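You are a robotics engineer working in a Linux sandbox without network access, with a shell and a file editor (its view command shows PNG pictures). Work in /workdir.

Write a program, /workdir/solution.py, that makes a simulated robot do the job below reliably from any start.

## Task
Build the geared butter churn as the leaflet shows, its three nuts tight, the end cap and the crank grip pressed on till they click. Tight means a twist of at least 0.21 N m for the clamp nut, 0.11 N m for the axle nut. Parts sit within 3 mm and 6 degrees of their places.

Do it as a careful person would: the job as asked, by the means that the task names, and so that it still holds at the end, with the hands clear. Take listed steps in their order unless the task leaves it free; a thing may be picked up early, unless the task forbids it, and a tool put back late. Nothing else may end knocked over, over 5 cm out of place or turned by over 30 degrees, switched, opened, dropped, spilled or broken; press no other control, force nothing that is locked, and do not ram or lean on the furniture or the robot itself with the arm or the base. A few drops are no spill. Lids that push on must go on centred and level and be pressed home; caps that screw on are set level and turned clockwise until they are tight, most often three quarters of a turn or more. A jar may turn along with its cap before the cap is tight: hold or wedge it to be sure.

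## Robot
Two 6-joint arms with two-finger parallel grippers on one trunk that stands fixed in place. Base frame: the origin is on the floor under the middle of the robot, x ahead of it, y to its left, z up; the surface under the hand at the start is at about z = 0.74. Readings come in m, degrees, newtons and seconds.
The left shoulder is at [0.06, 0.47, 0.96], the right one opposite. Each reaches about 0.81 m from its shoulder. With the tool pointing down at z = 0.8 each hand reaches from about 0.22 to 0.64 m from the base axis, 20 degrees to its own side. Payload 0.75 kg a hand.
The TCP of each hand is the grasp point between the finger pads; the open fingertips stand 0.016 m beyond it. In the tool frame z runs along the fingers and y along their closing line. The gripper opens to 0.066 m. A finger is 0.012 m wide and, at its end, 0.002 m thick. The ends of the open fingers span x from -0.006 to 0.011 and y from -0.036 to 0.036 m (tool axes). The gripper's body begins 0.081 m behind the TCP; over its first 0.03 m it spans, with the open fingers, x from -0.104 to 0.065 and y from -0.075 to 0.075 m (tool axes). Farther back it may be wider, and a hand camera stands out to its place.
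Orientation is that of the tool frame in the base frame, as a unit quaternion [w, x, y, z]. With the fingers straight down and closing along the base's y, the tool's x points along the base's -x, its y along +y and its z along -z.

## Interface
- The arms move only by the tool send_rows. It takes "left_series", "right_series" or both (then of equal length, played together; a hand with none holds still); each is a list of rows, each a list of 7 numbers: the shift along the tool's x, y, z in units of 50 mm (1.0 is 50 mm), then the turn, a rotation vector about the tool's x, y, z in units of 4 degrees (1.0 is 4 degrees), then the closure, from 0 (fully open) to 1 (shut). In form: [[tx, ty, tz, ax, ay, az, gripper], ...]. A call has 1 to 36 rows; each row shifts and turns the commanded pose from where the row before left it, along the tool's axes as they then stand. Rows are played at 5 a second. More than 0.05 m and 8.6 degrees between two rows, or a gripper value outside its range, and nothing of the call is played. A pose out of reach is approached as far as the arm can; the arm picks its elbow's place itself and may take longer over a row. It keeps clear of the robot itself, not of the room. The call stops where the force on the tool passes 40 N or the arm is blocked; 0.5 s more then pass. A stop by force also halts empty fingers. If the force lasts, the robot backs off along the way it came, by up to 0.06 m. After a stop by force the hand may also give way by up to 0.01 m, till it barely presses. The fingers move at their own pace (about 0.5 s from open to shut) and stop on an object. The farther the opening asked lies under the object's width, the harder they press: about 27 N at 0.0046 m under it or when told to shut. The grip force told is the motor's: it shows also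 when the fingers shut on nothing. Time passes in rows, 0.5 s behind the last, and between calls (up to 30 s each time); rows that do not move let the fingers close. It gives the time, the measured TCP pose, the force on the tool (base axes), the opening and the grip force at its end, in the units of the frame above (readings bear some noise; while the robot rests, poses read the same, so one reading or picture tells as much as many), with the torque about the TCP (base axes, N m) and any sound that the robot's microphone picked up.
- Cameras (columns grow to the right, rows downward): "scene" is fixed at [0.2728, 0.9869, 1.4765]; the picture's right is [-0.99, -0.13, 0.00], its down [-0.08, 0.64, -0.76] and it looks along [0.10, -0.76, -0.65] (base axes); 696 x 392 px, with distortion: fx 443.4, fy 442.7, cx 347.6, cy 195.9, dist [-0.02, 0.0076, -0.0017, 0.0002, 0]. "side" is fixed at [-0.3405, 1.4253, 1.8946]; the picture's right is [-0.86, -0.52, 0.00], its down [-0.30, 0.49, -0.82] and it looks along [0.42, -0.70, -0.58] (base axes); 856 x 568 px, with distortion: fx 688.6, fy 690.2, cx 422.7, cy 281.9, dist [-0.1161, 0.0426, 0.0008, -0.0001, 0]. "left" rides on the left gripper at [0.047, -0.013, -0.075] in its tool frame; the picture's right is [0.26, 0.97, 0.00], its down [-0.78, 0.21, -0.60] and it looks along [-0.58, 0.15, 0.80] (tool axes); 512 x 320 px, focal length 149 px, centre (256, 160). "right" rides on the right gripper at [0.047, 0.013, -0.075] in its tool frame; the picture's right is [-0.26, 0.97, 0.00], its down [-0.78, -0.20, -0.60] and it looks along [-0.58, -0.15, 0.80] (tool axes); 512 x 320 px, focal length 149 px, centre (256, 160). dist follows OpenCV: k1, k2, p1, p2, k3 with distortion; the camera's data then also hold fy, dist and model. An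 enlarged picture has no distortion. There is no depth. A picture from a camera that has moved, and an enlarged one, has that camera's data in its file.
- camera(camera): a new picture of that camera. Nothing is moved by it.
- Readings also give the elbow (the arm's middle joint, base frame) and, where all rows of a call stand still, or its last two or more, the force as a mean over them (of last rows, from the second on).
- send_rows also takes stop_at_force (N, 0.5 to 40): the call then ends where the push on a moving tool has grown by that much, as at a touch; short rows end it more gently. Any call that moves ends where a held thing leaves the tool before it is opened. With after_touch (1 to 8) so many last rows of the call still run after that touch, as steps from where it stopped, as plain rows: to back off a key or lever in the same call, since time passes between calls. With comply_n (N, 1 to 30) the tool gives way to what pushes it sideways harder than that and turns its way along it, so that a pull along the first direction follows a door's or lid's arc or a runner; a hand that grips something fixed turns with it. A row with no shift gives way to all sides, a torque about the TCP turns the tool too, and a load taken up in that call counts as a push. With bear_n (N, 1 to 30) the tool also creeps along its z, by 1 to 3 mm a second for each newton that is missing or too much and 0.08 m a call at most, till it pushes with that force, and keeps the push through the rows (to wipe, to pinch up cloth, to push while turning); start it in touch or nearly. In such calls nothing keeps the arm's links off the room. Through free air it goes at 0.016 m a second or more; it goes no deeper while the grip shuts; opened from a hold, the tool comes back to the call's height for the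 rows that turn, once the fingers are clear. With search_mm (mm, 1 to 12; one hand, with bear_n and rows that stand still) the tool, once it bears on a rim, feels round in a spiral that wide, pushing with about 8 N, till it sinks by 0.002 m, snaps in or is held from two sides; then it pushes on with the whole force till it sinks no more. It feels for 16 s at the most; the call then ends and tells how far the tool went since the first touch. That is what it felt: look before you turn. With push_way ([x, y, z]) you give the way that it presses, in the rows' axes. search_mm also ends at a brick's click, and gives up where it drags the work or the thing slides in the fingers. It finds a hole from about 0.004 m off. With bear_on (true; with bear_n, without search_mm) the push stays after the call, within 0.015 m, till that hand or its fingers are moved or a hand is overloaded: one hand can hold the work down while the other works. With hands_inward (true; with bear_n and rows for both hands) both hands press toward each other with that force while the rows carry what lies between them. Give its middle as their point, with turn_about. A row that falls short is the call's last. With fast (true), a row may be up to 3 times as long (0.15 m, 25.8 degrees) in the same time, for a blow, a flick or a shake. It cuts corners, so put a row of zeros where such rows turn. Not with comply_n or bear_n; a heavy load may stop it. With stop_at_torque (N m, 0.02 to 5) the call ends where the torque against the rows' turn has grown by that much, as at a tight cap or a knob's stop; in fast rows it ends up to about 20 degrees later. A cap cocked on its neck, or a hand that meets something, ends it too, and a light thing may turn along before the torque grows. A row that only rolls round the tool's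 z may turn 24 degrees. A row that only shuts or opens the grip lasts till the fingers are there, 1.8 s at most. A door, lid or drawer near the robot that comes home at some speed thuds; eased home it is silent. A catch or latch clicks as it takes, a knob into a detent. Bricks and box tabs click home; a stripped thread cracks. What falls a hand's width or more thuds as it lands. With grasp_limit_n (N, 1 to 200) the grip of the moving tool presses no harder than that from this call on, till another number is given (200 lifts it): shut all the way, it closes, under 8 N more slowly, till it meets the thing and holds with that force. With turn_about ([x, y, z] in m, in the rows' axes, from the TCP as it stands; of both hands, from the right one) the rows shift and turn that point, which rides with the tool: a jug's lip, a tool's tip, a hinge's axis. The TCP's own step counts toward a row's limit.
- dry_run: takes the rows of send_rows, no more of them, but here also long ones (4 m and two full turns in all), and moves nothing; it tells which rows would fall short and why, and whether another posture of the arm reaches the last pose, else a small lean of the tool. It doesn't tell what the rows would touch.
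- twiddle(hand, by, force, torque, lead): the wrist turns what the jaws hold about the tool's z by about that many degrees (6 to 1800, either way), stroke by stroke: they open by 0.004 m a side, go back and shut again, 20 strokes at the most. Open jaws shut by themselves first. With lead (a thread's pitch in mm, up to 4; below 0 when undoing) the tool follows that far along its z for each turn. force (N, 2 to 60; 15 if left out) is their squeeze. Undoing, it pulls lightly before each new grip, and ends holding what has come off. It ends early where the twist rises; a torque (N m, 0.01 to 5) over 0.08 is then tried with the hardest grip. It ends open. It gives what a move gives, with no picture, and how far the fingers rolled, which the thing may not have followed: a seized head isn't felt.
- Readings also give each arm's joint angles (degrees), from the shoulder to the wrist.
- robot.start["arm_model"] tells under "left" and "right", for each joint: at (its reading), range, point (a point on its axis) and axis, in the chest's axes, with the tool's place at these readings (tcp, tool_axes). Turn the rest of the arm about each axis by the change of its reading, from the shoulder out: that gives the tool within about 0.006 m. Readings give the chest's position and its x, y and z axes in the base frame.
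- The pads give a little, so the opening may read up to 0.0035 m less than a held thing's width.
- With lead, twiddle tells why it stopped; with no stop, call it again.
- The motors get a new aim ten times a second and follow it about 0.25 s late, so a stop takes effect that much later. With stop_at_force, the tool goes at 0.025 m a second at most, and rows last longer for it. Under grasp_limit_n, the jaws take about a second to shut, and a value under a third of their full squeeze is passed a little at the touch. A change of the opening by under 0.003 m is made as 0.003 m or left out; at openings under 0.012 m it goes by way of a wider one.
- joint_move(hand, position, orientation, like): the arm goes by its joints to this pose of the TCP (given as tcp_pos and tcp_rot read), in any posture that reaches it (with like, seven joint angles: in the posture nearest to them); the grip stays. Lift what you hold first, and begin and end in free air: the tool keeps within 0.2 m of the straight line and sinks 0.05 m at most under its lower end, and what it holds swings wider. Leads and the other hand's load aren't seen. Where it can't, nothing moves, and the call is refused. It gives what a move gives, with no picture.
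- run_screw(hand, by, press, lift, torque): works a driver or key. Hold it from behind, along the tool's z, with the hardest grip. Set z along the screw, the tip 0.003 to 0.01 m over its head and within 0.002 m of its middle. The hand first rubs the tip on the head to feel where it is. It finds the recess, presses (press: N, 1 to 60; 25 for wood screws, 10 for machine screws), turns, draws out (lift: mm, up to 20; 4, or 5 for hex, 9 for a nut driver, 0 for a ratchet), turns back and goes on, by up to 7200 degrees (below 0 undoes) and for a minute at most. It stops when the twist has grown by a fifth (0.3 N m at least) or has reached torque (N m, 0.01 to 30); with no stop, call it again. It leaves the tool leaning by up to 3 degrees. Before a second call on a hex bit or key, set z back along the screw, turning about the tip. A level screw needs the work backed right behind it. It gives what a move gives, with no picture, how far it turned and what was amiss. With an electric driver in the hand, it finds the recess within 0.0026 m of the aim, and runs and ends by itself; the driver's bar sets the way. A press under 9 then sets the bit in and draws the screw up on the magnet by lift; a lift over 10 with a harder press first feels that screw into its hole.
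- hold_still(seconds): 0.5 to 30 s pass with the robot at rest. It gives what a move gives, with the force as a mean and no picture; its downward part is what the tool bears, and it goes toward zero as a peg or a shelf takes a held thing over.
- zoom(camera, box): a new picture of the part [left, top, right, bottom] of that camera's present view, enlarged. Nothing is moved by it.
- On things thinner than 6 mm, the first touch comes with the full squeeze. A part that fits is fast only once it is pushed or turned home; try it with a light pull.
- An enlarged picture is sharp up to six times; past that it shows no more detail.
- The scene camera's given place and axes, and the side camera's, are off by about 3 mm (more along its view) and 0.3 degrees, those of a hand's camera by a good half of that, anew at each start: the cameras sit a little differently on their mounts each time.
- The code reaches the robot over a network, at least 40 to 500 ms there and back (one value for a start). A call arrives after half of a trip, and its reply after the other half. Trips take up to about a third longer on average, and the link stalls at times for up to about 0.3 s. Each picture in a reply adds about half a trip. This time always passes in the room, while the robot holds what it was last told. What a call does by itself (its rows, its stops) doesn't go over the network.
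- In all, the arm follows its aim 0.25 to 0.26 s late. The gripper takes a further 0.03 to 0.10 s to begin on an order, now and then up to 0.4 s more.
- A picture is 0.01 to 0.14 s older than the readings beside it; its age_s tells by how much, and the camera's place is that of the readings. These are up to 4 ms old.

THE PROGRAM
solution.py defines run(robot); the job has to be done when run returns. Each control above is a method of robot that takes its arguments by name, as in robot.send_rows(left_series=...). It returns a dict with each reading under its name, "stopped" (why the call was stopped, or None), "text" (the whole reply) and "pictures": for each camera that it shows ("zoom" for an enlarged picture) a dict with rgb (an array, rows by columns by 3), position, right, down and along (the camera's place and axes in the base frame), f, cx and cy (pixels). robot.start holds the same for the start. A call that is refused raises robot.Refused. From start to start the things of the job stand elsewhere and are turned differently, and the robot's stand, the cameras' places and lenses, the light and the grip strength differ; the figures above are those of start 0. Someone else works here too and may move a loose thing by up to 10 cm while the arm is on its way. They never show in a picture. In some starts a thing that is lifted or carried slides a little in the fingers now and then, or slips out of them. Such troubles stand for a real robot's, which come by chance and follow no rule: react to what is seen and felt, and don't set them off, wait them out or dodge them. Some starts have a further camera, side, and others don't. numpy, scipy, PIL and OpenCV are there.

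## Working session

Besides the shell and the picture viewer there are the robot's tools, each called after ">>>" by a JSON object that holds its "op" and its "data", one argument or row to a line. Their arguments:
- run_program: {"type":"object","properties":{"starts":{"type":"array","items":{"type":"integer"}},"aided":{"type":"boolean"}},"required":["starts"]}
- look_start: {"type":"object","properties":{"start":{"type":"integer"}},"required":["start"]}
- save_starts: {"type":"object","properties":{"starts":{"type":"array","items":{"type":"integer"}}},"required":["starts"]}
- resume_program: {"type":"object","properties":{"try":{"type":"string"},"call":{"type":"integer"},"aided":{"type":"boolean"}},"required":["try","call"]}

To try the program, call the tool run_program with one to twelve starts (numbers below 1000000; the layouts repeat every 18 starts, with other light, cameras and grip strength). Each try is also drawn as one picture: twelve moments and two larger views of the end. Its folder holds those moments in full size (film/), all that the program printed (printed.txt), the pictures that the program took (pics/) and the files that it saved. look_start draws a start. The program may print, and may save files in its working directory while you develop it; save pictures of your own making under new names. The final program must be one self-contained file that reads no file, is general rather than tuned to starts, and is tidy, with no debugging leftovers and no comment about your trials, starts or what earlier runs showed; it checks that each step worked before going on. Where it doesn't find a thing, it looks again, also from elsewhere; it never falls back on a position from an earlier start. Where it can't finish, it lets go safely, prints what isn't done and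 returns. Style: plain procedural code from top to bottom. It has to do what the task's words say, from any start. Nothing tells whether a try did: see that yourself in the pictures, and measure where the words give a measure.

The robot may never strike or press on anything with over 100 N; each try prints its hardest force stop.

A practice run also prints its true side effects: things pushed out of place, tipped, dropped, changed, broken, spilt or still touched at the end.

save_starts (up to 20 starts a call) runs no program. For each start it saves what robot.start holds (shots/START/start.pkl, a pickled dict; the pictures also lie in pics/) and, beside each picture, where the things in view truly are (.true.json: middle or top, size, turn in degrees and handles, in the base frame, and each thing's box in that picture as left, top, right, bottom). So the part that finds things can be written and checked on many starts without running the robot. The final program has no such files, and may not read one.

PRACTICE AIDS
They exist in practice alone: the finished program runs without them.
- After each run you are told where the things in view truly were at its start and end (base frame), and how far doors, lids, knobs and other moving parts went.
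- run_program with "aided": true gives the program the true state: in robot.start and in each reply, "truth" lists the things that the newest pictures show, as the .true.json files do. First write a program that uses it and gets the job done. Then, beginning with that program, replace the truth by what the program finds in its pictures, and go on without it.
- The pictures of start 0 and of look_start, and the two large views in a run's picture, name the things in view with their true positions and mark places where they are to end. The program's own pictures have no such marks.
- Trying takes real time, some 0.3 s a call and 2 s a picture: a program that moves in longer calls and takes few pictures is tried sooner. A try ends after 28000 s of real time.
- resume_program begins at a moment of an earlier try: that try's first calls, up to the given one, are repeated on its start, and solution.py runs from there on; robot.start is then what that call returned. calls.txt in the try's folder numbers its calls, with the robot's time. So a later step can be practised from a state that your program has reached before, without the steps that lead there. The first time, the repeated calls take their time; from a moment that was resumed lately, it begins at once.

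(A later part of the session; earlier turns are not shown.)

```bash
cd /workdir; cat src/a_geo.py src/b_shapes.py
```

```text
import time

import cv2
import numpy as np
from scipy.spatial.transform import Rotation

MM = 1e-3
UP = np.array([0.0, 0.0, 1.0])
DOWN = np.diag([-1.0, 1.0, -1.0])


# ---------------------------------------------------------------- poses

def frame(R=np.eye(3), p=(0, 0, 0)):
    T = np.eye(4)
    T[:3, :3] = R
    T[:3, 3] = p
    return T


def shift(x=0.0, y=0.0, z=0.0):
    return frame(p=(x, y, z))


def turn(vector):
    return cv2.Rodrigues(np.array(vector, float))[0]


def turn_of(R):
    return Rotation.from_matrix(R).as_rotvec()


def about_z(degrees):
    return turn((0, 0, np.radians(degrees)))


def about_y(degrees):
    return turn((0, np.radians(degrees), 0))


def about_x(degrees):
    return turn((np.radians(degrees), 0, 0))


def inverse(T):
    return frame(T[:3, :3].T, -T[:3, :3].T @ T[:3, 3])


def carry(T, points):
    return np.asarray(points, float) @ T[:3, :3].T + T[:3, 3]


def unit(v):
    v = np.asarray(v, float)
    return v / np.maximum(np.linalg.norm(v, axis=-1, keepdims=True), 1e-12)


def norm(v):
    return float(np.linalg.norm(v))


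def heading(v):
    return float(np.degrees(np.arctan2(v[1], v[0])))


def wrap(degrees, period=360.0):
    return (degrees + period / 2) % period - period / 2


def angle_between(a, b):
    return float(np.degrees(np.arccos(np.clip(unit(a) @ unit(b), -1, 1))))


def swing(a, b):
    """The smallest rotation that takes direction a to direction b."""
    return turn(unit(np.cross(a, b)) * np.radians(angle_between(a, b)))


def nudge(T, step):
    """T turned about its own origin by step[3:] and moved by step[:3], both in outer axes."""
    return frame(turn(step[3:]) @ T[:3, :3], T[:3, 3] + step[:3])


def gap(A, B):
    """The step for nudge that takes A to B."""
    return np.r_[B[:3, 3] - A[:3, 3], turn_of(B[:3, :3] @ A[:3, :3].T)]


def standing(x, y, z, yaw=0.0):
    return frame(about_z(yaw), (x, y, z))


# ---------------------------------------------------------------- shapes of the parts (mm)

def loft(rings, colour, crease=25.0, strength=1.0):
    """A surface through closed rings of points, listed from the underside out, up and in again."""
    V = np.array(rings, float) * MM
    W = np.roll(V, -1, axis=1)
    normal = unit(np.cross(W[1:] - V[:-1], V[1:] - W[:-1]))
    tris = np.concatenate([np.stack([V[:-1], W[:-1], W[1:]], 2).reshape(-1, 3, 3),
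                           np.stack([V[:-1], W[1:], V[1:]], 2).reshape(-1, 3, 3)])
    tris = tris[np.linalg.norm(np.cross(tris[:, 1] - tris[:, 0], tris[:, 2] - tris[:, 0]), axis=1) > 1e-12]
    edges = np.concatenate([np.stack([V[1:-1], W[1:-1], normal[:-1], normal[1:]], 2).reshape(-1, 4, 3),
                            np.stack([V[:-1], V[1:], normal, np.roll(normal, 1, axis=1)], 2).reshape(-1, 4, 3)])
    bend = np.degrees(np.arccos(np.clip((edges[:, 2] * edges[:, 3]).sum(1), -1, 1)))
    real = (bend > 0.5) & (np.linalg.norm(edges[:, 1] - edges[:, 0], axis=1) > 1e-6)
    n = int(real.sum())
    return {"tris": tris, "edges": edges[real], "sharp": bend[real] > crease,
            "colour": np.full(n, colour), "strength": np.full(n, strength)}


def circle(radius, sides=48, centre=(0, 0), start=0.0):
    a = np.radians(start + np.arange(sides) * 360.0 / sides)
    return np.c_[np.cos(a), np.sin(a)] * radius + centre


def level(outline, z):
    return np.c_[outline, np.full(len(outline), float(z))]


def lathe(profile, colour, centre=(0, 0), sides=48, start=0.0, **options):
    return loft([level(circle(r, sides, centre, start), z) for r, z in profile], colour, **options)


def slab(outline, low, high, colour, **options):
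    middle = outline * 0 + outline.mean(0)
    return loft([level(middle, low), level(outline, low), level(outline, high), level(middle, high)], colour, **options)


def joined(*shapes):
    return {key: np.concatenate([s[key] for s in shapes]) for key in shapes[0]}


def placed(shape, T):
    edges = shape["edges"] @ T[:3, :3].T
    edges[:, :2] += T[:3, 3]
    return dict(shape, tris=carry(T, shape["tris"]), edges=edges)


def arc(radius, first, last, pieces, centre=(0, 0)):
    a = np.radians(np.linspace(first, last, pieces + 1))
    return np.c_[np.cos(a), np.sin(a)] * radius + centre


def teeth(count, flank, phase=0.0):
    """A gear's outline from one flank, given as (radius, half width) from root to tip."""
    tooth = [(r, -np.arcsin(w / r)) for r, w in flank] + [(r, np.arcsin(w / r)) for r, w in flank[::-1]]
    return np.array([(r * np.cos(a + b), r * np.sin(a + b))
                     for b in np.radians(phase + np.arange(count) * 360.0 / count) for r, a in tooth])


def hole(radius, low, high, colour, centre=(0, 0), sides=20):
    return lathe([(radius + 0.1, high), (radius, high), (radius, low), (radius + 0.1, low)], colour, centre, sides, crease=45)


def knob(radius, collar, collar_top, bore, colour):
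    """A nut or bush: a round body on a narrower collar, bored through."""
    return lathe([(bore, 0), (collar, 0), (collar, collar_top), (radius - 0.6, collar_top), (radius, collar_top + 0.6),
                  (radius, 15.4), (radius - 0.6, 16), (bore + 0.9, 16), (bore, 15.1), (bore, 0), (collar, 0)], colour, crease=40)


def stand_shape():
    corners = ((70, 42), (-70, 42), (-70, -42), (70, -42))
    base = np.concatenate([arc(20, 90 * k, 90 * k + 90, 3, c) for k, c in enumerate(corners)])
    ring = lathe([(58, 10), (58, 22), (53.5, 22), (51.7, 18.3), (51.7, 10), (58, 10)], BLUE)
    rods = [lathe([(4, 10), (4, 146), (3, 147), (0, 147)], STEEL, (x, 0), 16, crease=50) for x in (-ROD, ROD)]
    return joined(slab(base, 0, 10, BLUE), ring, *rods)


def jar_shape():
    wall = lathe([(0, 0), (49, 0), (50, 1), (50, 110), (46.7, 110), (46.7, 5), (0, 5)], GLASS, sides=64, crease=60)
    pin = lathe([(3, 5), (3, 41), (1, 45), (0, 45)], STEEL, sides=12, crease=70)
    return joined(dict(wall, tris=wall["tris"][:0]), pin)


def paddle_shape():
    corners = ((36, 62), (-36, 62), (-36, 4), (36, 4))
    face = np.concatenate([arc(4, 90 * k, 90 * k + 90, 2, c) for k, c in enumerate(corners)])
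    blade = placed(slab(face, -3, 3, WOOD, crease=60), frame(about_x(90)))
    square = 2.9 * np.sqrt(2)
    return joined(blade, placed(blade, frame(about_z(90))),
                  lathe([(0, 0), (9, 0), (9, 71), (6.5, 74), (0, 74)], WOOD, sides=24, crease=70),
                  lathe([(4, 74), (4, 124), (0, 124)], STEEL, sides=16),
                  lathe([(square, 124), (square, 141), (0.7 * square, 144), (0, 144)], STEEL, sides=4, start=45),
                  lathe([(2, 144), (2, 149.8), (1.1, 151), (0, 151)], STEEL, sides=12, crease=70))


def plate_shape():
    rim = np.concatenate([arc(14, -90, 90, 8, (ROD, 0)), arc(53.3, 15.2, 72.3, 8), arc(16.2, -0.7, 180.7, 10, (0, AXLE))[1:-1],
                          arc(53.3, 107.7, 164.8, 8), arc(14, 90, 270, 8, (-ROD, 0)), arc(53.3, 195.2, 344.8, 20)])
    return joined(slab(rim, 0, 6, BLUE, crease=40), hole(8.7, 0, 6, BLUE, sides=24),
                  hole(4.8, 0, 6, BLUE, (ROD, 0)), hole(4.8, 0, 6, BLUE, (-ROD, 0)),
                  lathe([(11, 6), (11, 16), (0, 16)], BLUE, (0, AXLE), 24),
                  lathe([(4, 16), (4, 45.5), (3, 45.6), (3, 62), (2, 63), (0, 63)], STEEL, (0, AXLE), 16))


def small_gear_shape():
    bore = circle(3.3 * np.sqrt(2), 4, start=45)
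    return joined(slab(teeth(12, [(12, 1.83), (15.24, 1.57), (17.46, 0.55)]), 0, 8, WHITE, crease=40),
                  lathe([(9, 8), (9, 18), (0, 18)], WHITE), loft([level(bore * 1.02, 18), level(bore, 18), level(bore, 0)], WHITE))


def large_gear_shape():
    return joined(slab(teeth(28, [(32.08, 1.95), (35.29, 1.57), (37.42, 0.58)]), 0, 8, RED, crease=40),
                  lathe([(11, 8), (11, 28), (4.3, 28), (4.3, 0)], RED),
                  lathe([(2.9, 8), (2.9, 24.5), (1.7, 26), (0, 26)], STEEL, (0, CRANK), 16))


def fingers_shape(opening):
    """Both fingers in the tool's axes. Their inner faces lean apart toward the palm."""
    face = np.array([(-1.4, 16), (8.7, 16), (19.3, -39), *arc(7.5, 45, -75, 5, (20.7, -50.5)),
                     (19.3, -60), (19.3, -81), (-19.3, -81), (-19.3, -59), (-24, -57), (-25.5, -52)])
    inner = np.c_[face[:, 0], 0.1013 * (16 - face[:, 1]), face[:, 1]]
    outer = np.c_[face[:, 0], [2, 2, 26.2] + [25.5] * 6 + [27, 28, 24, 24, 24, 24], face[:, 1]]
    one = placed(loft([inner * 0 + inner.mean(0), inner, outer, outer * 0 + outer.mean(0)], BLACK, crease=50), shift(y=opening / 2))
    one["strength"] = 1.0 * (one["edges"][:, :2, 2].max(1) > -45 * MM)
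    return joined(one, dict(one, tris=(one["tris"] * (1, -1, 1))[:, ::-1], edges=one["edges"] * (1, -1, 1)))


ROD, AXLE, CRANK = 72.2, 51.0, 26.0
BLUE, STEEL, GLASS, WOOD, ORANGE, BRASS, GREEN, WHITE, RED, BLACK = range(10)
SHAPES = {
    "stand": stand_shape(),
    "jar": jar_shape(),
    "paddle": paddle_shape(),
    "seal ring": lathe([(42.4, 0), (44.7, 0), (46.2, 2), (46.2, 8), (52, 8), (52, 12), (42.4, 12), (42.4, 0), (44.7, 0)],
                       ORANGE, sides=64, crease=60),
    "gear plate": plate_shape(),
    "clamp nut": knob(13.7, 8, 4, 4.2, BRASS),
    "bush": knob(11.9, 8, 6, 4.3, GREEN),
    "small gear": small_gear_shape(),
    "end cap": lathe([(0, 0), (7.45, 0), (7.85, 0.4), (7.85, 13), (4.9, 15), (0, 15)], RED, crease=60),
    "large gear": large_gear_shape(),
    "axle nut": knob(12.3, 7.5, 4, 3.3, BLACK),
    "crank grip": lathe([(0, 0), (8.7, 0), (9.5, 0.8), (9.5, 20), (11.5, 36), (10.4, 44.3), (5.2, 48), (0, 48)],
                        WOOD, sides=32, crease=70),
}
```

```bash
cd /workdir; cat src/c_fit.py src/d_belief.py
```

```text
# ---------------------------------------------------------------- fitting shapes to pictures

TONES = np.array([[1 / 3, 1 / 3, 1 / 3], [1.6, -1.6, 0], [0, -1.6, 1.6]])
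TINTS = np.zeros((10, 2))
TINTS[[BLUE, WOOD, ORANGE, BRASS, GREEN, RED]] = (-0.51, 0.57), (0.26, -0.33), (1.05, -0.36), (0.35, -1.15), (-0.9, -0.53), (1.2, 0)

NO_FIT = {"match": 0.0, "worth": -1.0, "seen": 0.0, "information": np.zeros((6, 6)), "views": []}


def project(pic, points):
    c = (np.atleast_2d(points) - pic["T"][:3, 3]) @ pic["T"][:3, :3]
    depth = np.maximum(c[:, 2], 1e-4)
    x, y = c[:, 0] / depth, c[:, 1] / depth
    if pic["dist"] is not None:
        k1, k2, p1, p2, k3 = pic["dist"]
        r = np.minimum(x * x + y * y, 2.0)
        g = 1 + k1 * r + k2 * r * r + k3 * r ** 3
        x, y = x * g + 2 * p1 * x * y + p2 * (r + 2 * x * x), y * g + p1 * (r + 2 * y * y) + 2 * p2 * x * y
    return np.c_[pic["f"] * x + pic["cx"], pic["fy"] * y + pic["cy"]]


def in_view(pic, points, margin=2.0):
    uv = project(pic, points)
    height, width = pic["rgb"].shape[:2]
    ahead = (np.atleast_2d(points) - pic["T"][:3, 3]) @ pic["T"][:3, 2] > 0.01
    return ahead & (uv.min(1) > margin) & (uv[:, 0] < width - 1 - margin) & (uv[:, 1] < height - 1 - margin)


def as_picture(raw):
    """A picture as the robot gives it, with its camera's pose as a matrix."""
    u, _, v = np.linalg.svd(np.array([raw["right"], raw["down"], raw["along"]], float).T)
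    return {"rgb": np.asarray(raw["rgb"]), "T": frame(u @ v, raw["position"]), "dist": raw.get("dist"),
            "f": raw["f"], "fy": raw.get("fy", raw["f"]), "cx": raw["cx"] - 0.5, "cy": raw["cy"] - 0.5, "slopes": {}}


def slopes(pic, blur):
    """Steps of brightness, redness and blueness to the right and downward, as shares of the light there."""
    if blur not in pic["slopes"]:
        rgb = pic["rgb"].astype(np.float32) + 14
        soft = cv2.GaussianBlur(rgb, (0, 0), blur)
        light = cv2.blur(cv2.blur(soft, (int(2 * blur) * 2 + 7,) * 2), (7, 7))
        gain = 2.5 * np.hypot(blur, 0.9) / 8
        pic["slopes"][blur] = [cv2.transform(cv2.Sobel(soft, -1, k, 1 - k) / light, TONES * gain) for k in (1, 0)]
    return pic["slopes"][blur]


def sample(image, uv):
    flat = uv.reshape(-1, 2).astype(np.float32)
    count = len(flat)
    flat = np.concatenate([flat, np.zeros((-count % 512, 2), np.float32)]).reshape(-1, 512, 2)
    values = cv2.remap(image, flat, None, cv2.INTER_LINEAR, borderMode=cv2.BORDER_REPLICATE)
    return values.reshape((-1,) + image.shape[2:])[:count].reshape(uv.shape[:-1] + image.shape[2:])


def hidden(eye, points, tris):
    """Which of the points lie behind one of the triangles, seen from the eye."""
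    rays, corners = points - eye, tris - eye
    ahead = unit(rays.mean(0))
    corners = corners[np.einsum("ij,ij->i", np.cross(corners[:, 0], corners[:, 1]), corners[:, 2]) < 0]
    across = unit(np.cross(ahead, np.eye(3)[np.argmin(np.abs(ahead))]))
    axes = np.array([across, np.cross(ahead, across), ahead]).T
    p, c = rays @ axes, corners @ axes
    keep = c[:, :, 2].max(1) > 1e-3
    corners, c = corners[keep], c[keep]
    p, c = p[:, :2] / np.maximum(p[:, 2:], 1e-6), c[:, :, :2] / np.maximum(c[:, :, 2:], 1e-6)
    low, high = c.min(1), c.max(1)
    keep = (low < p.max(0)).all(1) & (high > p.min(0)).all(1)
    corners, low, high = corners[keep], low[keep], high[keep]
    i, j = np.nonzero((p[:, :1] > low[:, 0]) & (p[:, :1] < high[:, 0]) & (p[:, 1:] > low[:, 1]) & (p[:, 1:] < high[:, 1]))
    walls = np.cross(corners, np.roll(corners, -1, axis=1))
    inside = (np.einsum("nkj,nj->nk", walls[j], rays[i]) <= 0).all(1)
    i, j = i[inside], j[inside]
    normal = walls[j].sum(1)
    share = np.einsum("nj,nj->n", normal, corners[j, 0]) / np.minimum(np.einsum("nj,nj->n", normal, rays[i]), -1e-15)
    result = np.zeros(len(points), bool)
    result[i[(1 - share) * np.linalg.norm(rays[i], axis=1) > 0.8 * MM]] = True
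    return result


def outline(shape, pose, pic, cover=None, count=500):
    """Points along the edges of the shape that the picture should show, in the shape's own axes."""
    back = inverse(pose)
    eye = carry(back, pic["T"][:3, 3])
    edges = shape["edges"]
    facing = np.einsum("nkj,nj->nk", edges[:, 2:], unit(eye - edges[:, :2].mean(1)))
    rim = facing[:, 0] * facing[:, 1] < 0
    chosen = np.flatnonzero((rim | shape["sharp"] & (facing.min(1) > 0.1)) & (shape["strength"] > 0))
    ends = carry(pose, edges[chosen, :2].reshape(-1, 3))
    uv = np.clip(project(pic, ends), -300, 1200).reshape(-1, 2, 2)
    shown = in_view(pic, ends, -300).reshape(-1, 2).any(1)
    total = np.cumsum(np.linalg.norm(uv[:, 1] - uv[:, 0], axis=1) * shown)
    if not len(total) or total[-1] < 20:
        return None
    spacing = max(total[-1] / (1.6 * count), 1.5)
    marks = np.arange(spacing / 2, total[-1], spacing)
    k = np.searchsorted(total, marks)
    before = np.r_[0, total][k]
    share = ((marks - before) / (total[k] - before))[:, None]
    e = chosen[k]
    points = edges[e, 0] * (1 - share) + edges[e, 1] * share
    keep = in_view(pic, carry(pose, points), 4)
    if keep.sum() < 8:
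        return None
    points, e = points[keep], e[keep]
    outward = unit(edges[e, 2] + edges[e, 3])
    keep = ~hidden(eye, points + outward * 0.15 * MM, shape["tris"])
    if cover is not None and len(cover):
        keep &= ~hidden(eye, points, carry(back, cover))
    if keep.sum() < 8:
        return None
    points, outward, e = points[keep], outward[keep], e[keep]
    beside = points + outward * 2.5 * np.linalg.norm(points - eye, axis=1, keepdims=True) / pic["f"]
    outer = rim[e] & ~hidden(eye, eye + 3 * (beside - eye), shape["tris"])
    colour = shape["colour"][e]
    return {"pic": pic, "points": points, "along": unit(edges[e, 1] - edges[e, 0]), "outward": outward, "edge": e,
            "tint": unit(TINTS[colour]) * outer[:, None], "faint": np.where(colour == GLASS, 0.04, 0.1), "spacing": spacing,
            "weight": np.where(outer, 1.0, 0.5) * shape["strength"][e]}


def on_picture(marks, pose):
    """Where the outline's points fall in their picture, and the direction out of the shape there."""
    pic = marks["pic"]
    uv = project(pic, carry(pose, marks["points"]))
    along = unit(project(pic, carry(pose, marks["points"] + marks["along"] * 1e-5)) - uv)
    out = project(pic, carry(pose, marks["points"] + marks["outward"] * 1e-5)) - uv
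    normal = along[:, ::-1] * (1, -1)
    return uv, normal * np.where((normal * out).sum(1) < 0, -1, 1)[:, None]


def likeness(marks, spots, normal, blur):
    """How much each of a point's spots looks like its edge (1 at most), and the size of the step there."""
    right, down = (sample(s, spots) for s in slopes(marks["pic"], blur))
    nx, ny = normal.astype(np.float32).T[:, :, None, None]
    across, along = right * nx + down * ny, down * nx - right * ny
    power, stray = np.einsum("nkj,nkj->nk", across, across), np.einsum("nkj,nkj->nk", along, along)
    step = np.sqrt(power)
    fall = -np.einsum("nkj,nj->nk", across[:, :, 1:], marks["tint"])
    wrong = marks["tint"].any(1)[:, None] * (1 - np.clip(fall / (0.3 * step + 0.02), 0, 1))
    return (power - stray) / (power + stray + marks["faint"][:, None] ** 2) * (1 - 0.7 * wrong), step


def rates(marks, pose, normal):
    """Pixels along each normal for each of the six ways of nudging the pose."""
    pic = marks["pic"]
    world = carry(pose, marks["points"])
    c = (world - pic["T"][:3, 3]) @ pic["T"][:3, :3]
    ray = np.c_[normal, -(normal * c[:, :2]).sum(1) / c[:, 2]] * pic["f"] / c[:, 2:] @ pic["T"][:3, :3].T
    return np.c_[ray, np.cross(world - pose[:3, 3], ray)]


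def nearest_edges(marks, pose, reach):
    """For each point the offset in pixels to the best edge within reach, and how plain that edge is."""
    uv, normal = on_picture(marks, pose)
    offsets = np.linspace(-reach - 1, reach + 1, int(min(4 * reach + 5, 41)))
    plain, strength = likeness(marks, uv[:, None] + normal[:, None] * offsets[:, None], normal, 0.7)
    peak = (strength[:, 1:-1] >= strength[:, :-2]) & (strength[:, 1:-1] > strength[:, 2:])
    plain = np.maximum(plain[:, 1:-1], 0)
    best = np.argmax(peak * plain * strength[:, 1:-1] ** 0.3 * np.exp(-0.7 * (offsets[1:-1] / reach) ** 2), axis=1)
    rows = np.arange(len(uv))
    a, b, c = (strength[rows, best + k] for k in range(3))
    fine = np.clip(0.5 * (a - c) / np.minimum(a - 2 * b + c, -1e-9), -0.5, 0.5) * (offsets[1] - offsets[0])
    return uv, normal, offsets[best + 1] + fine, plain[rows, best] * peak[rows, best]


def refine(shape, pose, pics, spread, expected, cover=None, reaches=(4, 3, 2, 1.5, 1.5)):
    """Draw the pose to the nearest edges. spread: covariance of the pose about what is expected."""
    prior = np.linalg.inv(spread)
    views, drawn = [], None
    for reach in reaches:
        if drawn is None or norm(gap(drawn, pose) * (1, 1, 1, 0.03, 0.03, 0.03)) > 1.0 * MM:
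            views, drawn = [v for v in (outline(shape, pose, p, cover) for p in pics) if v], pose
        if not views:
            return dict(NO_FIT, pose=pose)
        found = [nearest_edges(v, pose, reach) for v in views]
        J = np.concatenate([rates(v, pose, f[1]) for v, f in zip(views, found)])
        offset = np.concatenate([f[2] for f in found])
        plain = np.concatenate([f[3] for f in found])
        weight = np.concatenate([v["weight"] * min(v["spacing"] / 12, 1.0) for v in views])
        pull, step = gap(pose, expected), np.zeros(6)
        for width in (1.0, 0.7, 0.5, 0.4):
            w = weight * plain / (1 + ((offset - J @ step) / (reach * width)) ** 2) ** 2 / max(0.25 * reach, 0.5) ** 2
            information = J.T @ (J * w[:, None])
            step = np.linalg.solve(information + prior, J.T @ (w * offset) + prior @ pull)
        pose = nudge(pose, step)
    match = float((weight * plain * np.exp(-((offset - J @ step) / 1.2) ** 2)).sum() / weight.sum())
    surprise = float((pull - step) @ prior @ (pull - step))
    return {"pose": pose, "match": match, "worth": match - 0.004 * surprise, "information": information, "views": views,
            "seen": sum(len(v["points"]) * v["spacing"] for v in views)}


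def seek(shape, pose, pic, spread, cover, count):
    """The best few poses on a grid along the ways in which the spread moves the outline most."""
    marks = outline(shape, pose, pic, cover, 140)
    if marks is None:
        return []
    uv, normal = on_picture(marks, pose)
    root = np.linalg.cholesky(spread)
    moves = np.stack([rates(marks, pose, normal * 0 + way) @ root for way in np.eye(2)], 1)
    across = np.einsum("nk,nkj->nj", normal, moves)
    squares, ways = np.linalg.eigh(across.T @ across / len(uv))
    sizes, pitch = np.sqrt(np.maximum(squares, 1e-9)), 2.0
    while np.prod(2 * np.round(3.2 * sizes / pitch - 0.3) + 1) > 2500:
        pitch *= 1.1
    ends = np.round(3.2 * sizes / pitch - 0.3)
    nodes = np.stack(np.meshgrid(*[np.arange(-n, n + 1) for n in ends]), -1).reshape(-1, 6)
    nodes = nodes[np.linalg.norm(nodes * pitch / sizes, axis=1) < 3.8]
    steps = nodes * pitch / sizes @ ways.T
    spots = uv[:, None] + np.einsum("nkj,mj->nmk", moves, steps, optimize=True)
    score = marks["weight"] @ likeness(marks, spots, normal, float(round(0.7 * pitch)))[0] / marks["weight"].sum()
    score -= 0.004 * (steps ** 2).sum(1)
    poses, top = [], score.max()
    while len(poses) < count and score.max() >= top - 0.15:
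        best = np.argmax(score)
        poses.append(nudge(pose, root @ steps[best]))
        score[np.abs(nodes - nodes[best]).max(1) <= 1] = -9
    if pitch < 2.7:
        return poses
    narrow = root @ ways * np.minimum(0.45 * pitch / sizes, 1)
    return [p for coarse in poses for p in seek(shape, coarse, pic, narrow @ narrow.T, cover, 1)]


def fit(shape, pose, pics, spread, cover=None, count=3):
    """The pose near the given one at which the shape suits the pictures best."""
    fits = [refine(shape, first, pics, spread, pose, cover) for first in seek(shape, pose, pics[0], spread, cover, count)]
    return max(fits + [dict(NO_FIT, pose=pose)], key=lambda f: f["worth"])


def spread_of(move, tilt, spin=None, rise=None, R=np.eye(3)):
    """A covariance for nudges from deviations in mm and degrees, across and along the z of R."""
    spin, rise = tilt if spin is None else spin, move if rise is None else rise
    C = np.zeros((6, 6))
    C[:3, :3] = R @ np.diag((np.array([move, move, rise]) * MM) ** 2) @ R.T
    C[3:, 3:] = R @ np.diag(np.radians([tilt, tilt, spin]) ** 2) @ R.T
    return C


# ---------------------------------------------------------------- the arms' geometry (degrees, from the shoulder)

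HANDS = ("left", "right")
SIDE = {"left": 1, "right": -1}
UPPER_ARM, FOREARM, HAND_LENGTH = np.array([0.05955, 0, 0.3]), 0.3, 0.2
LOWEST = np.array([-120, -90, 36, -100, 15, -168])
HIGHEST = np.array([120, 68, 170, 100, 122, 168])


def chain(q):
    """The tool's pose, and each joint's axis with a point on it."""
    upper = about_z(q[0]) @ about_y(q[1])
    fore = upper @ about_y(q[2])
    rolled = fore @ about_z(q[3])
    tool = rolled @ about_y(q[4]) @ about_z(q[5])
    elbow = upper @ UPPER_ARM
    wrist = elbow + fore[:, 2] * FOREARM
    axes = np.array([UP, upper[:, 1], upper[:, 1], fore[:, 2], rolled[:, 1], tool[:, 2]])
    return frame(tool, wrist + tool[:, 2] * HAND_LENGTH), axes, np.array([0 * UP, 0 * UP, elbow, wrist, wrist, wrist])


def angles(T):
    """The joint angles for a tool pose, elbow up; the arm stretches toward a pose that is too far."""
    wrist, upper = T[:3, 3] - HAND_LENGTH * T[:3, 2], norm(UPPER_ARM)
    bend = np.arccos(np.clip((wrist @ wrist - upper ** 2 - FOREARM ** 2) / (2 * upper * FOREARM), -1, 1))
    lean = np.arctan2(norm(wrist[:2]), wrist[2]) - np.arctan2(FOREARM * np.sin(bend), upper + FOREARM * np.cos(bend))
    kink = np.arctan2(UPPER_ARM[0], UPPER_ARM[2])
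    M = (about_z(heading(wrist)) @ about_y(np.degrees(lean + bend))).T @ T[:3, :3]
    return np.degrees([np.arctan2(wrist[1], wrist[0]), lean - kink, bend + kink,
                       np.arctan2(M[1, 2], M[0, 2]), np.arccos(np.clip(M[2, 2], -1, 1)), np.arctan2(M[2, 1], -M[2, 0])])


def allowed(q):
    return bool((q > LOWEST).all() and (q < HIGHEST).all())


# ---------------------------------------------------------------- what the robot believes
# Arms, cameras and parts form one tree of frames. Each frame has six unknowns (for a flange, the errors of the
# joint readings), all share one covariance, and every fitted picture is a Kalman update of them all.

PARTS = ("stand", "jar", "paddle", "seal ring", "gear plate", "clamp nut 1", "clamp nut 2", "bush", "small gear",
         "end cap", "large gear", "axle nut", "crank grip")
FRAMES = PARTS + ("leaflet", "scene", "side") + tuple(h + k for h in HANDS for k in (" shoulder", " flange", "", " camera"))
SLOT = {name: slice(6 * k, 6 * k + 6) for k, name in enumerate(FRAMES)}
DOUBT = np.zeros((6 * len(FRAMES),) * 2)
PARENT, POSE, ARM = {}, {}, {}
FLEX = spread_of(1.0, 0.25)


def kind(part):
    return part.rstrip(" 12")


def put(name, parent, pose, spread):
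    """Believe afresh that the frame has this pose in its parent's axes (None: the base frame)."""
    PARENT[name], POSE[name] = parent, pose
    DOUBT[SLOT[name]] = DOUBT[:, SLOT[name]] = 0
    DOUBT[SLOT[name], SLOT[name]] = spread


def loosen(name, spread):
    DOUBT[SLOT[name], SLOT[name]] += spread


def world(name):
    return np.eye(4) if name is None else world(PARENT[name]) @ POSE[name]


def lineage(name):
    return [] if name is None else [name] + lineage(PARENT[name])


def set_joints(hand, q):
    """Take new joint readings. The flex that was seen in one posture fades as the arm leaves it."""
    arm = ARM[hand]
    kept = np.exp(-norm(q - arm["joints"]) / 70)
    DOUBT[SLOT[hand]] *= kept
    DOUBT[:, SLOT[hand]] *= kept
    loosen(hand, FLEX * (1 - kept ** 2))
    POSE[hand] = nudge(np.eye(4), kept * gap(np.eye(4), POSE[hand]))
    arm["joints"] = q
    POSE[hand + " flange"] = chain(q + arm["errors"])[0]


def joints_for(hand, T):
    """What the joints will read when the tool truly has this pose."""
    return angles(inverse(world(hand + " shoulder")) @ T @ inverse(POSE[hand])) - ARM[hand]["errors"]


def sway(name, point):
    """How the unknowns move a point that rides with the frame, and turn it."""
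    H = np.zeros((6, len(DOUBT)))
    for link in lineage(name):
        above = world(PARENT[link])
        if link.endswith("flange"):
            arm = ARM[link.split()[0]]
            _, axes, points = chain(arm["joints"] + arm["errors"])
            axes = axes @ above[:3, :3].T
            H[:, SLOT[link]] = np.c_[np.cross(axes, point - carry(above, points)), axes].T
        else:
            axes = above[:3, :3].T
            H[:, SLOT[link]] = np.block([[axes, 0 * axes], [np.cross(axes, point - carry(above, POSE[link][:3, 3])), axes]]).T
    return H


def sway_between(name, other):
    point = world(name)[:3, 3]
    return sway(name, point) - sway(other, point)


def doubt_between(name, other):
    H = sway_between(name, other)
    return H @ DOUBT @ H.T + spread_of(0.02, 0.01)


def learn(name, camera, found, floor):
    """Update the belief with a fit that was made from it. floor: the covariance that no picture can beat."""
    H, before = sway_between(name, camera), doubt_between(name, camera)
    damping = np.linalg.inv(np.eye(6) + found["information"] @ floor)
    blend = np.linalg.inv(np.eye(6) + damping @ found["information"] @ before) @ damping
    trusted = before @ blend @ (np.linalg.inv(before) + found["information"]) @ gap(world(name), found["pose"])
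    seen = inverse(world(camera)) @ nudge(world(name), trusted)
    gain = DOUBT @ H.T @ np.linalg.inv(before)
    for _ in range(3):
        step = gain @ gap(world(name), world(camera) @ seen)
        for link in POSE:
            if link.endswith("flange"):
                arm = ARM[link.split()[0]]
                arm["errors"] = arm["errors"] + np.degrees(step[SLOT[link]])
                POSE[link] = chain(arm["joints"] + arm["errors"])[0]
            else:
                POSE[link] = nudge(POSE[link], step[SLOT[link]])
    shrunk = DOUBT - DOUBT @ H.T @ blend @ found["information"] @ H @ DOUBT
    DOUBT[:] = (shrunk + shrunk.T) / 2
```

```bash
cd /workdir; cat src/e_move.py src/f_look.py
```

```text
# ---------------------------------------------------------------- room around the arm

TABLE = 0.74
FULL_OPENING = 0.066
HAND_BOXES = np.array([[(-33, -75, -122), (33, 75, -81)], [(-112, -25, -150), (0, 25, -81)],
                       [(0, -28, -105), (66, 28, -62)], [(-40, -38, -232), (40, 38, -120)]]) * MM
HAND_CORNERS = np.array([[box[k >> j & 1, j] for j in range(3)] for box in HAND_BOXES for k in range(8)])


def cloud_of(shape, spacing=5 * MM):
    """Points on the shape's edges, no nearer to each other than they need be."""
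    ends = shape["edges"][:, :2]
    counts = (np.linalg.norm(ends[:, 1] - ends[:, 0], axis=1) / spacing).astype(int) + 2
    points = np.concatenate([np.linspace(a, b, n) for (a, b), n in zip(ends, counts)])
    return points[np.unique(np.round(points / spacing), axis=0, return_index=True)[1]]


CLOUDS = {name: cloud_of(shape) for name, shape in SHAPES.items()}
RADIUS = {name: np.hypot(*cloud[:, :2].T).max() for name, cloud in CLOUDS.items()}
HEIGHT = {name: shape["edges"][:, :2, 2].max() for name, shape in SHAPES.items()}
PLATFORM = np.array([(0.17, y, z) for y in np.arange(-0.7, 0.7, 0.015) for z in (0.78, 0.81, 0.835)])


def known_things(without=()):
    return [name for name in POSE if kind(name) in SHAPES and not set(lineage(name)) & set(without)]


def obstacles(without=()):
    return np.concatenate([PLATFORM] + [carry(world(name), CLOUDS[kind(name)]) for name in known_things(tuple(without) + HANDS)])


def tool_at(hand, q):
    return world(hand + " shoulder") @ chain(q + ARM[hand]["errors"])[0] @ POSE[hand]


def clearance(hand, q, opening, cloud, load=None):
    """About how far hand, forearm and load keep from the cloud and the table. load: (kind, pose in the hand)."""
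    shoulder = world(hand + " shoulder")
    tool, _, joints = chain(q + ARM[hand]["errors"])
    tool, (elbow, wrist) = shoulder @ tool, carry(shoulder, joints[2:4])
    gaps = [0.06, carry(tool, HAND_CORNERS)[:, 2].min() - TABLE]
    p = carry(inverse(tool), cloud)
    p = p[np.einsum("ij,ij->i", p, p) < 0.27 ** 2]
    if len(p):
        x, y, back = p[:, 0] / MM, (np.abs(p[:, 1]) - opening / 2) / MM, 16 - p[:, 2] / MM
        gaps.append(MM * np.max([-back, back - 97, -26 - x, x - 28, 0.94 * (-1.4 - 0.36 * back - x), 0.96 * (x - 8.7 - 0.29 * back),
                                 -y, y - 28, 0.92 * (y - 2 - 0.44 * back)], axis=0).min())
        gaps += [np.maximum(low - p, p - high).max(1).min() for low, high in HAND_BOXES]
    high = cloud[cloud[:, 2] > min(elbow[2], wrist[2]) - 0.1] - elbow
    if len(high):
        share = np.clip(high @ (wrist - elbow) / FOREARM ** 2, 0, 1)
        gaps.append(np.linalg.norm(high - share[:, None] * (wrist - elbow), axis=1).min() - 0.04)
    if load:
        name, pose = load[0], tool @ load[1]
        p = carry(inverse(pose), cloud)
        gaps.append(np.max([np.hypot(p[:, 0], p[:, 1]) - RADIUS[name], -p[:, 2], p[:, 2] - HEIGHT[name]], axis=0).min())
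        gaps.append(carry(pose, CLOUDS[name])[:, 2].min() - TABLE)
    return min(gaps)


# ---------------------------------------------------------------- moving
# A joint rests off its command by a steady bias and, against its last way, by its friction band. Both are
# added to what is sent; the bias is measured anew after each free move.

BAND = np.array([0.15, 0.4, 0.2, 0.08, 0.08, 0.15])


class Setback(Exception):
    """A step went wrong in a way that a fresh look and another try may mend."""


def read_pose(reply, hand):
    w, x, y, z = reply[hand + "_tcp_rot"]
    return frame(Rotation.from_quat([x, y, z, w]).as_matrix(), reply[hand + "_tcp_pos"])


def take_readings(reply):
    for hand in HANDS:
        set_joints(hand, angles(inverse(ARM[hand]["shoulder"]) @ read_pose(reply, hand)))
        ARM[hand]["opening"] = reply[hand + "_gripper_width"]
    return reply


def take_over(hand):
    """After the robot has moved the arm by itself, its command is where the arm is."""
    ARM[hand].update(aim=ARM[hand]["joints"], slack=np.zeros(6))


def row_between(A, B, closure):
    step = inverse(A) @ B
    return [float(v) for v in np.r_[step[:3, 3] / 0.05, np.degrees(turn_of(step[:3, :3])) / 4, closure]]


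def rows_needed(a, b, stride=0.04):
    step = gap(chain(a)[0], chain(b)[0])
    return int(max(norm(step[:3]) / stride, np.degrees(norm(step[3:])) / 7.5, np.abs(a - b).max() / 9)) + 1


def play(robot, hand, goals, free=True, **options):
    """Take the joints through the goals, one to a row. free: nothing is touched, so the bias can be measured."""
    arm, rows = ARM[hand], []
    for goal in list(goals) + [goals[-1]]:
        way = goal + arm["bias"] - (arm["aim"] - arm["slack"])
        arm["slack"] = np.where(np.abs(way) > 0.025, np.sign(way) * BAND, arm["slack"])
        aim = goal + arm["bias"] + arm["slack"]
        poses = [chain(q)[0] for q in np.linspace(arm["aim"], aim, rows_needed(arm["aim"], aim, 0.047) + 1)]
        rows += [row_between(A, B, arm["closure"]) for A, B in zip(poses, poses[1:])]
        arm["aim"] = aim
    for first in range(0, len(rows), 36):
        reply = take_readings(robot.send_rows(**{hand + "_series": rows[first:first + 36]}, **options))
        if reply["stopped"]:
            take_over(hand)
            return reply
    if free:
        arm["bias"] = np.clip(arm["aim"] - arm["slack"] - arm["joints"], -3, 3)
    return reply


def move(robot, hand, goals):
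    reply = play(robot, hand, goals)
    if reply["stopped"]:
        raise Setback(reply["stopped"])


def set_opening(robot, hand, opening):
    ARM[hand]["closure"] = float(np.clip(1 - opening / FULL_OPENING, 0, 1))
    reply = take_readings(robot.send_rows(**{hand + "_series": [[0.0] * 6 + [ARM[hand]["closure"]]] * 2}))
    if reply["stopped"]:
        take_over(hand)
    return reply


def within_reach(hand, T):
    """The joints for the pose, drawn in toward the shoulder as far as is needed."""
    inward = unit((ARM[hand]["shoulder"][:3, 3] - T[:3, 3]) * (1, 1, 0))
    for way in np.arange(0, 0.2, 0.002):
        q = joints_for(hand, shift(*inward * way) @ T)
        if q[2] > LOWEST[2] - 4:
            break
    return q


def line(hand, A, B, stride=0.02):
    step = gap(A, B)
    count = int(max(norm(step[:3]) / stride, np.degrees(norm(step[3:])) / 6)) + 1
    return [within_reach(hand, nudge(A, step * k / count)) for k in range(1, count + 1)]


def raised(T, height):
    return shift(z=height) @ T


def load_of(hand):
    return next(((kind(part), POSE[part]) for part in PARTS if PARENT.get(part) == hand), None)


def route(hand, goal):
    """Up, across and down to the goal, no higher than is needed to pass well clear of everything."""
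    here, cloud, load = world(hand), obstacles(), load_of(hand)
    choices = []
    for height in np.arange(min(here[2, 3], goal[2, 3]), 1.13, 0.025):
        up = line(hand, here, raised(here, max(height - here[2, 3], 0)), 0.03)
        down = line(hand, goal, raised(goal, max(height - goal[2, 3], 0)), 0.025)[::-1] + [within_reach(hand, goal)]
        count = rows_needed(up[-1], down[0], 0.033)
        across = list(np.linspace(up[-1], down[0], count + 1)[1:])
        room = min(clearance(hand, q, ARM[hand]["opening"], cloud, load) for q in across[:-1] or across)
        choices.append((min(room, 0.024) - 0.01 * height, up + up[-1:] + across + down))
        if room > 0.024:
            break
    return max(choices, key=lambda choice: choice[0])[1]


def travel(robot, hand, goal):
    move(robot, hand, route(hand, goal))


def settle(robot, hand, goal, tolerance=0.5 * MM, tries=5):
    """Go the short way to the pose, and correct till the tool is over it."""
    for _ in range(tries):
        move(robot, hand, line(hand, world(hand), goal, 0.012))
        miss = gap(world(hand), goal)
        if norm(miss[:2]) < tolerance and abs(miss[2]) < 2 * tolerance:
            break


def park(robot, hand):
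    travel(robot, hand, frame(about_z(25 * SIDE[hand]) @ DOWN, (0.33, 0.63 * SIDE[hand], 1.03)))


# ---------------------------------------------------------------- looking

LENS = {}
LEAST_MATCH = {"jar": 0.22}
FLOOR = spread_of(0.12, 0.15)


def eye_of(camera):
    return camera + " camera" if camera in HANDS else camera


def snapshot(robot, camera, box=None):
    if box is None:
        raw = robot.camera(camera=camera)["pictures"][camera]
    else:
        raw = robot.zoom(camera=camera, box=[float(v) for v in box])["pictures"]["zoom"]
    return dict(as_picture(raw), camera=camera, T=world(eye_of(camera)))


def close_up(robot, camera, points, margin):
    """An enlarged picture of the points with so many metres around them."""
    lens = dict(LENS[camera], T=world(eye_of(camera)))
    size = np.array(lens["rgb"].shape[1::-1], float)
    uv = np.clip(project(lens, points), 0, size)
    border = margin * lens["f"] / norm(points.mean(0) - lens["T"][:3, 3]) + 3
    half = size / 2 * np.clip(((np.ptp(uv, axis=0) + 2 * border) / size).max(), 1 / 6, 1)
    middle = np.clip((uv.min(0) + uv.max(0)) / 2, half, size - half)
    return snapshot(robot, camera, np.r_[middle - half, middle + half] if half[0] < 0.45 * size[0] else None)


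def cover_for(name, camera):
    """All the triangles that may stand between the camera and the thing."""
    tris = [carry(world(other), SHAPES[kind(other)]["tris"]) for other in known_things() if other != name]
    if camera in HANDS:
        tris.append(carry(world(camera), fingers_shape(ARM[camera]["opening"] - 0.6 * MM)["tris"] * (1.04, 1, 1) + (0, 0, 0.5 * MM)))
    return np.concatenate(tris + [np.zeros((0, 3, 3))])


def examine(name, pics):
    """Fit the thing where it is believed to be. The pictures are from one camera that hasn't moved since."""
    camera = pics[0]["camera"]
    for pic in pics:
        pic["T"] = world(eye_of(camera))
    return fit(SHAPES[kind(name)], world(name), pics, doubt_between(name, eye_of(camera)), cover_for(name, camera))


def convincing(name, found):
    return found["match"] > LEAST_MATCH.get(name, 0.42) and found["seen"] > 60


def observe(name, pics):
    found = examine(name, pics)
    if convincing(name, found):
        learn(name, eye_of(pics[0]["camera"]), found, FLOOR)
    return convincing(name, found)


def picture_of(robot, camera, name, above=-1.0):
    """A close-up of the thing, or of what is higher on it than the given height."""
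    cloud = CLOUDS[kind(name)]
    margin = 2.5 * np.sqrt(np.linalg.eigvalsh(doubt_between(name, eye_of(camera))[:3, :3]).max())
    return close_up(robot, camera, carry(world(name), cloud[cloud[:, 2] > above]), margin)


def look(robot, camera, name):
    return observe(name, [picture_of(robot, camera, name)])


def calibrate_camera(robot, hand):
    """Learn from the fingers' outline how the camera sits on the hand."""
    for opening in (0.024, FULL_OPENING):
        set_opening(robot, hand, opening)
        pics = [snapshot(robot, hand), snapshot(robot, hand, (164, 80, 348, 195))]
        found = fit(fingers_shape(ARM[hand]["opening"]), world(hand), pics[::-1], doubt_between(hand, eye_of(hand)))
        if found["match"] > 0.4:
            learn(hand, eye_of(hand), found, spread_of(0.15, 0.3))


def begin(start):
    for table in (PARENT, POSE, ARM, LENS):
        table.clear()
    DOUBT[:] = 0
    for camera, raw in start["pictures"].items():
        LENS[camera] = as_picture(raw)
        if camera not in HANDS:
            put(camera, None, LENS[camera]["T"], spread_of(3, 0.3, rise=6, R=LENS[camera]["T"][:3, :3]))
    chest = frame(np.array(start["chest axes"]).T, start["chest position"])
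    for hand in HANDS:
        shoulder = chest @ shift(0.06, 0.47 * SIDE[hand])
        q = angles(inverse(shoulder) @ read_pose(start, hand))
        ARM[hand] = {"shoulder": shoulder, "joints": q, "errors": np.zeros(6), "aim": q, "slack": np.zeros(6),
                     "bias": np.zeros(6), "closure": 0.0, "opening": start[hand + "_gripper_width"]}
        put(hand + " shoulder", None, shoulder, spread_of(8, 0.3))
        put(hand + " flange", hand + " shoulder", chain(q)[0], np.diag(np.radians([1.5, 1, 1, 3.5, 2.2, 2.6]) ** 2))
        put(hand, hand + " flange", np.eye(4), FLEX)
        mount = about_z(-14.86 * SIDE[hand]) @ about_y(-36.66) @ about_z(90)
        put(eye_of(hand), hand, frame(mount, (0.047, -0.0126 * SIDE[hand], -0.075)), spread_of(2, 0.25))
```

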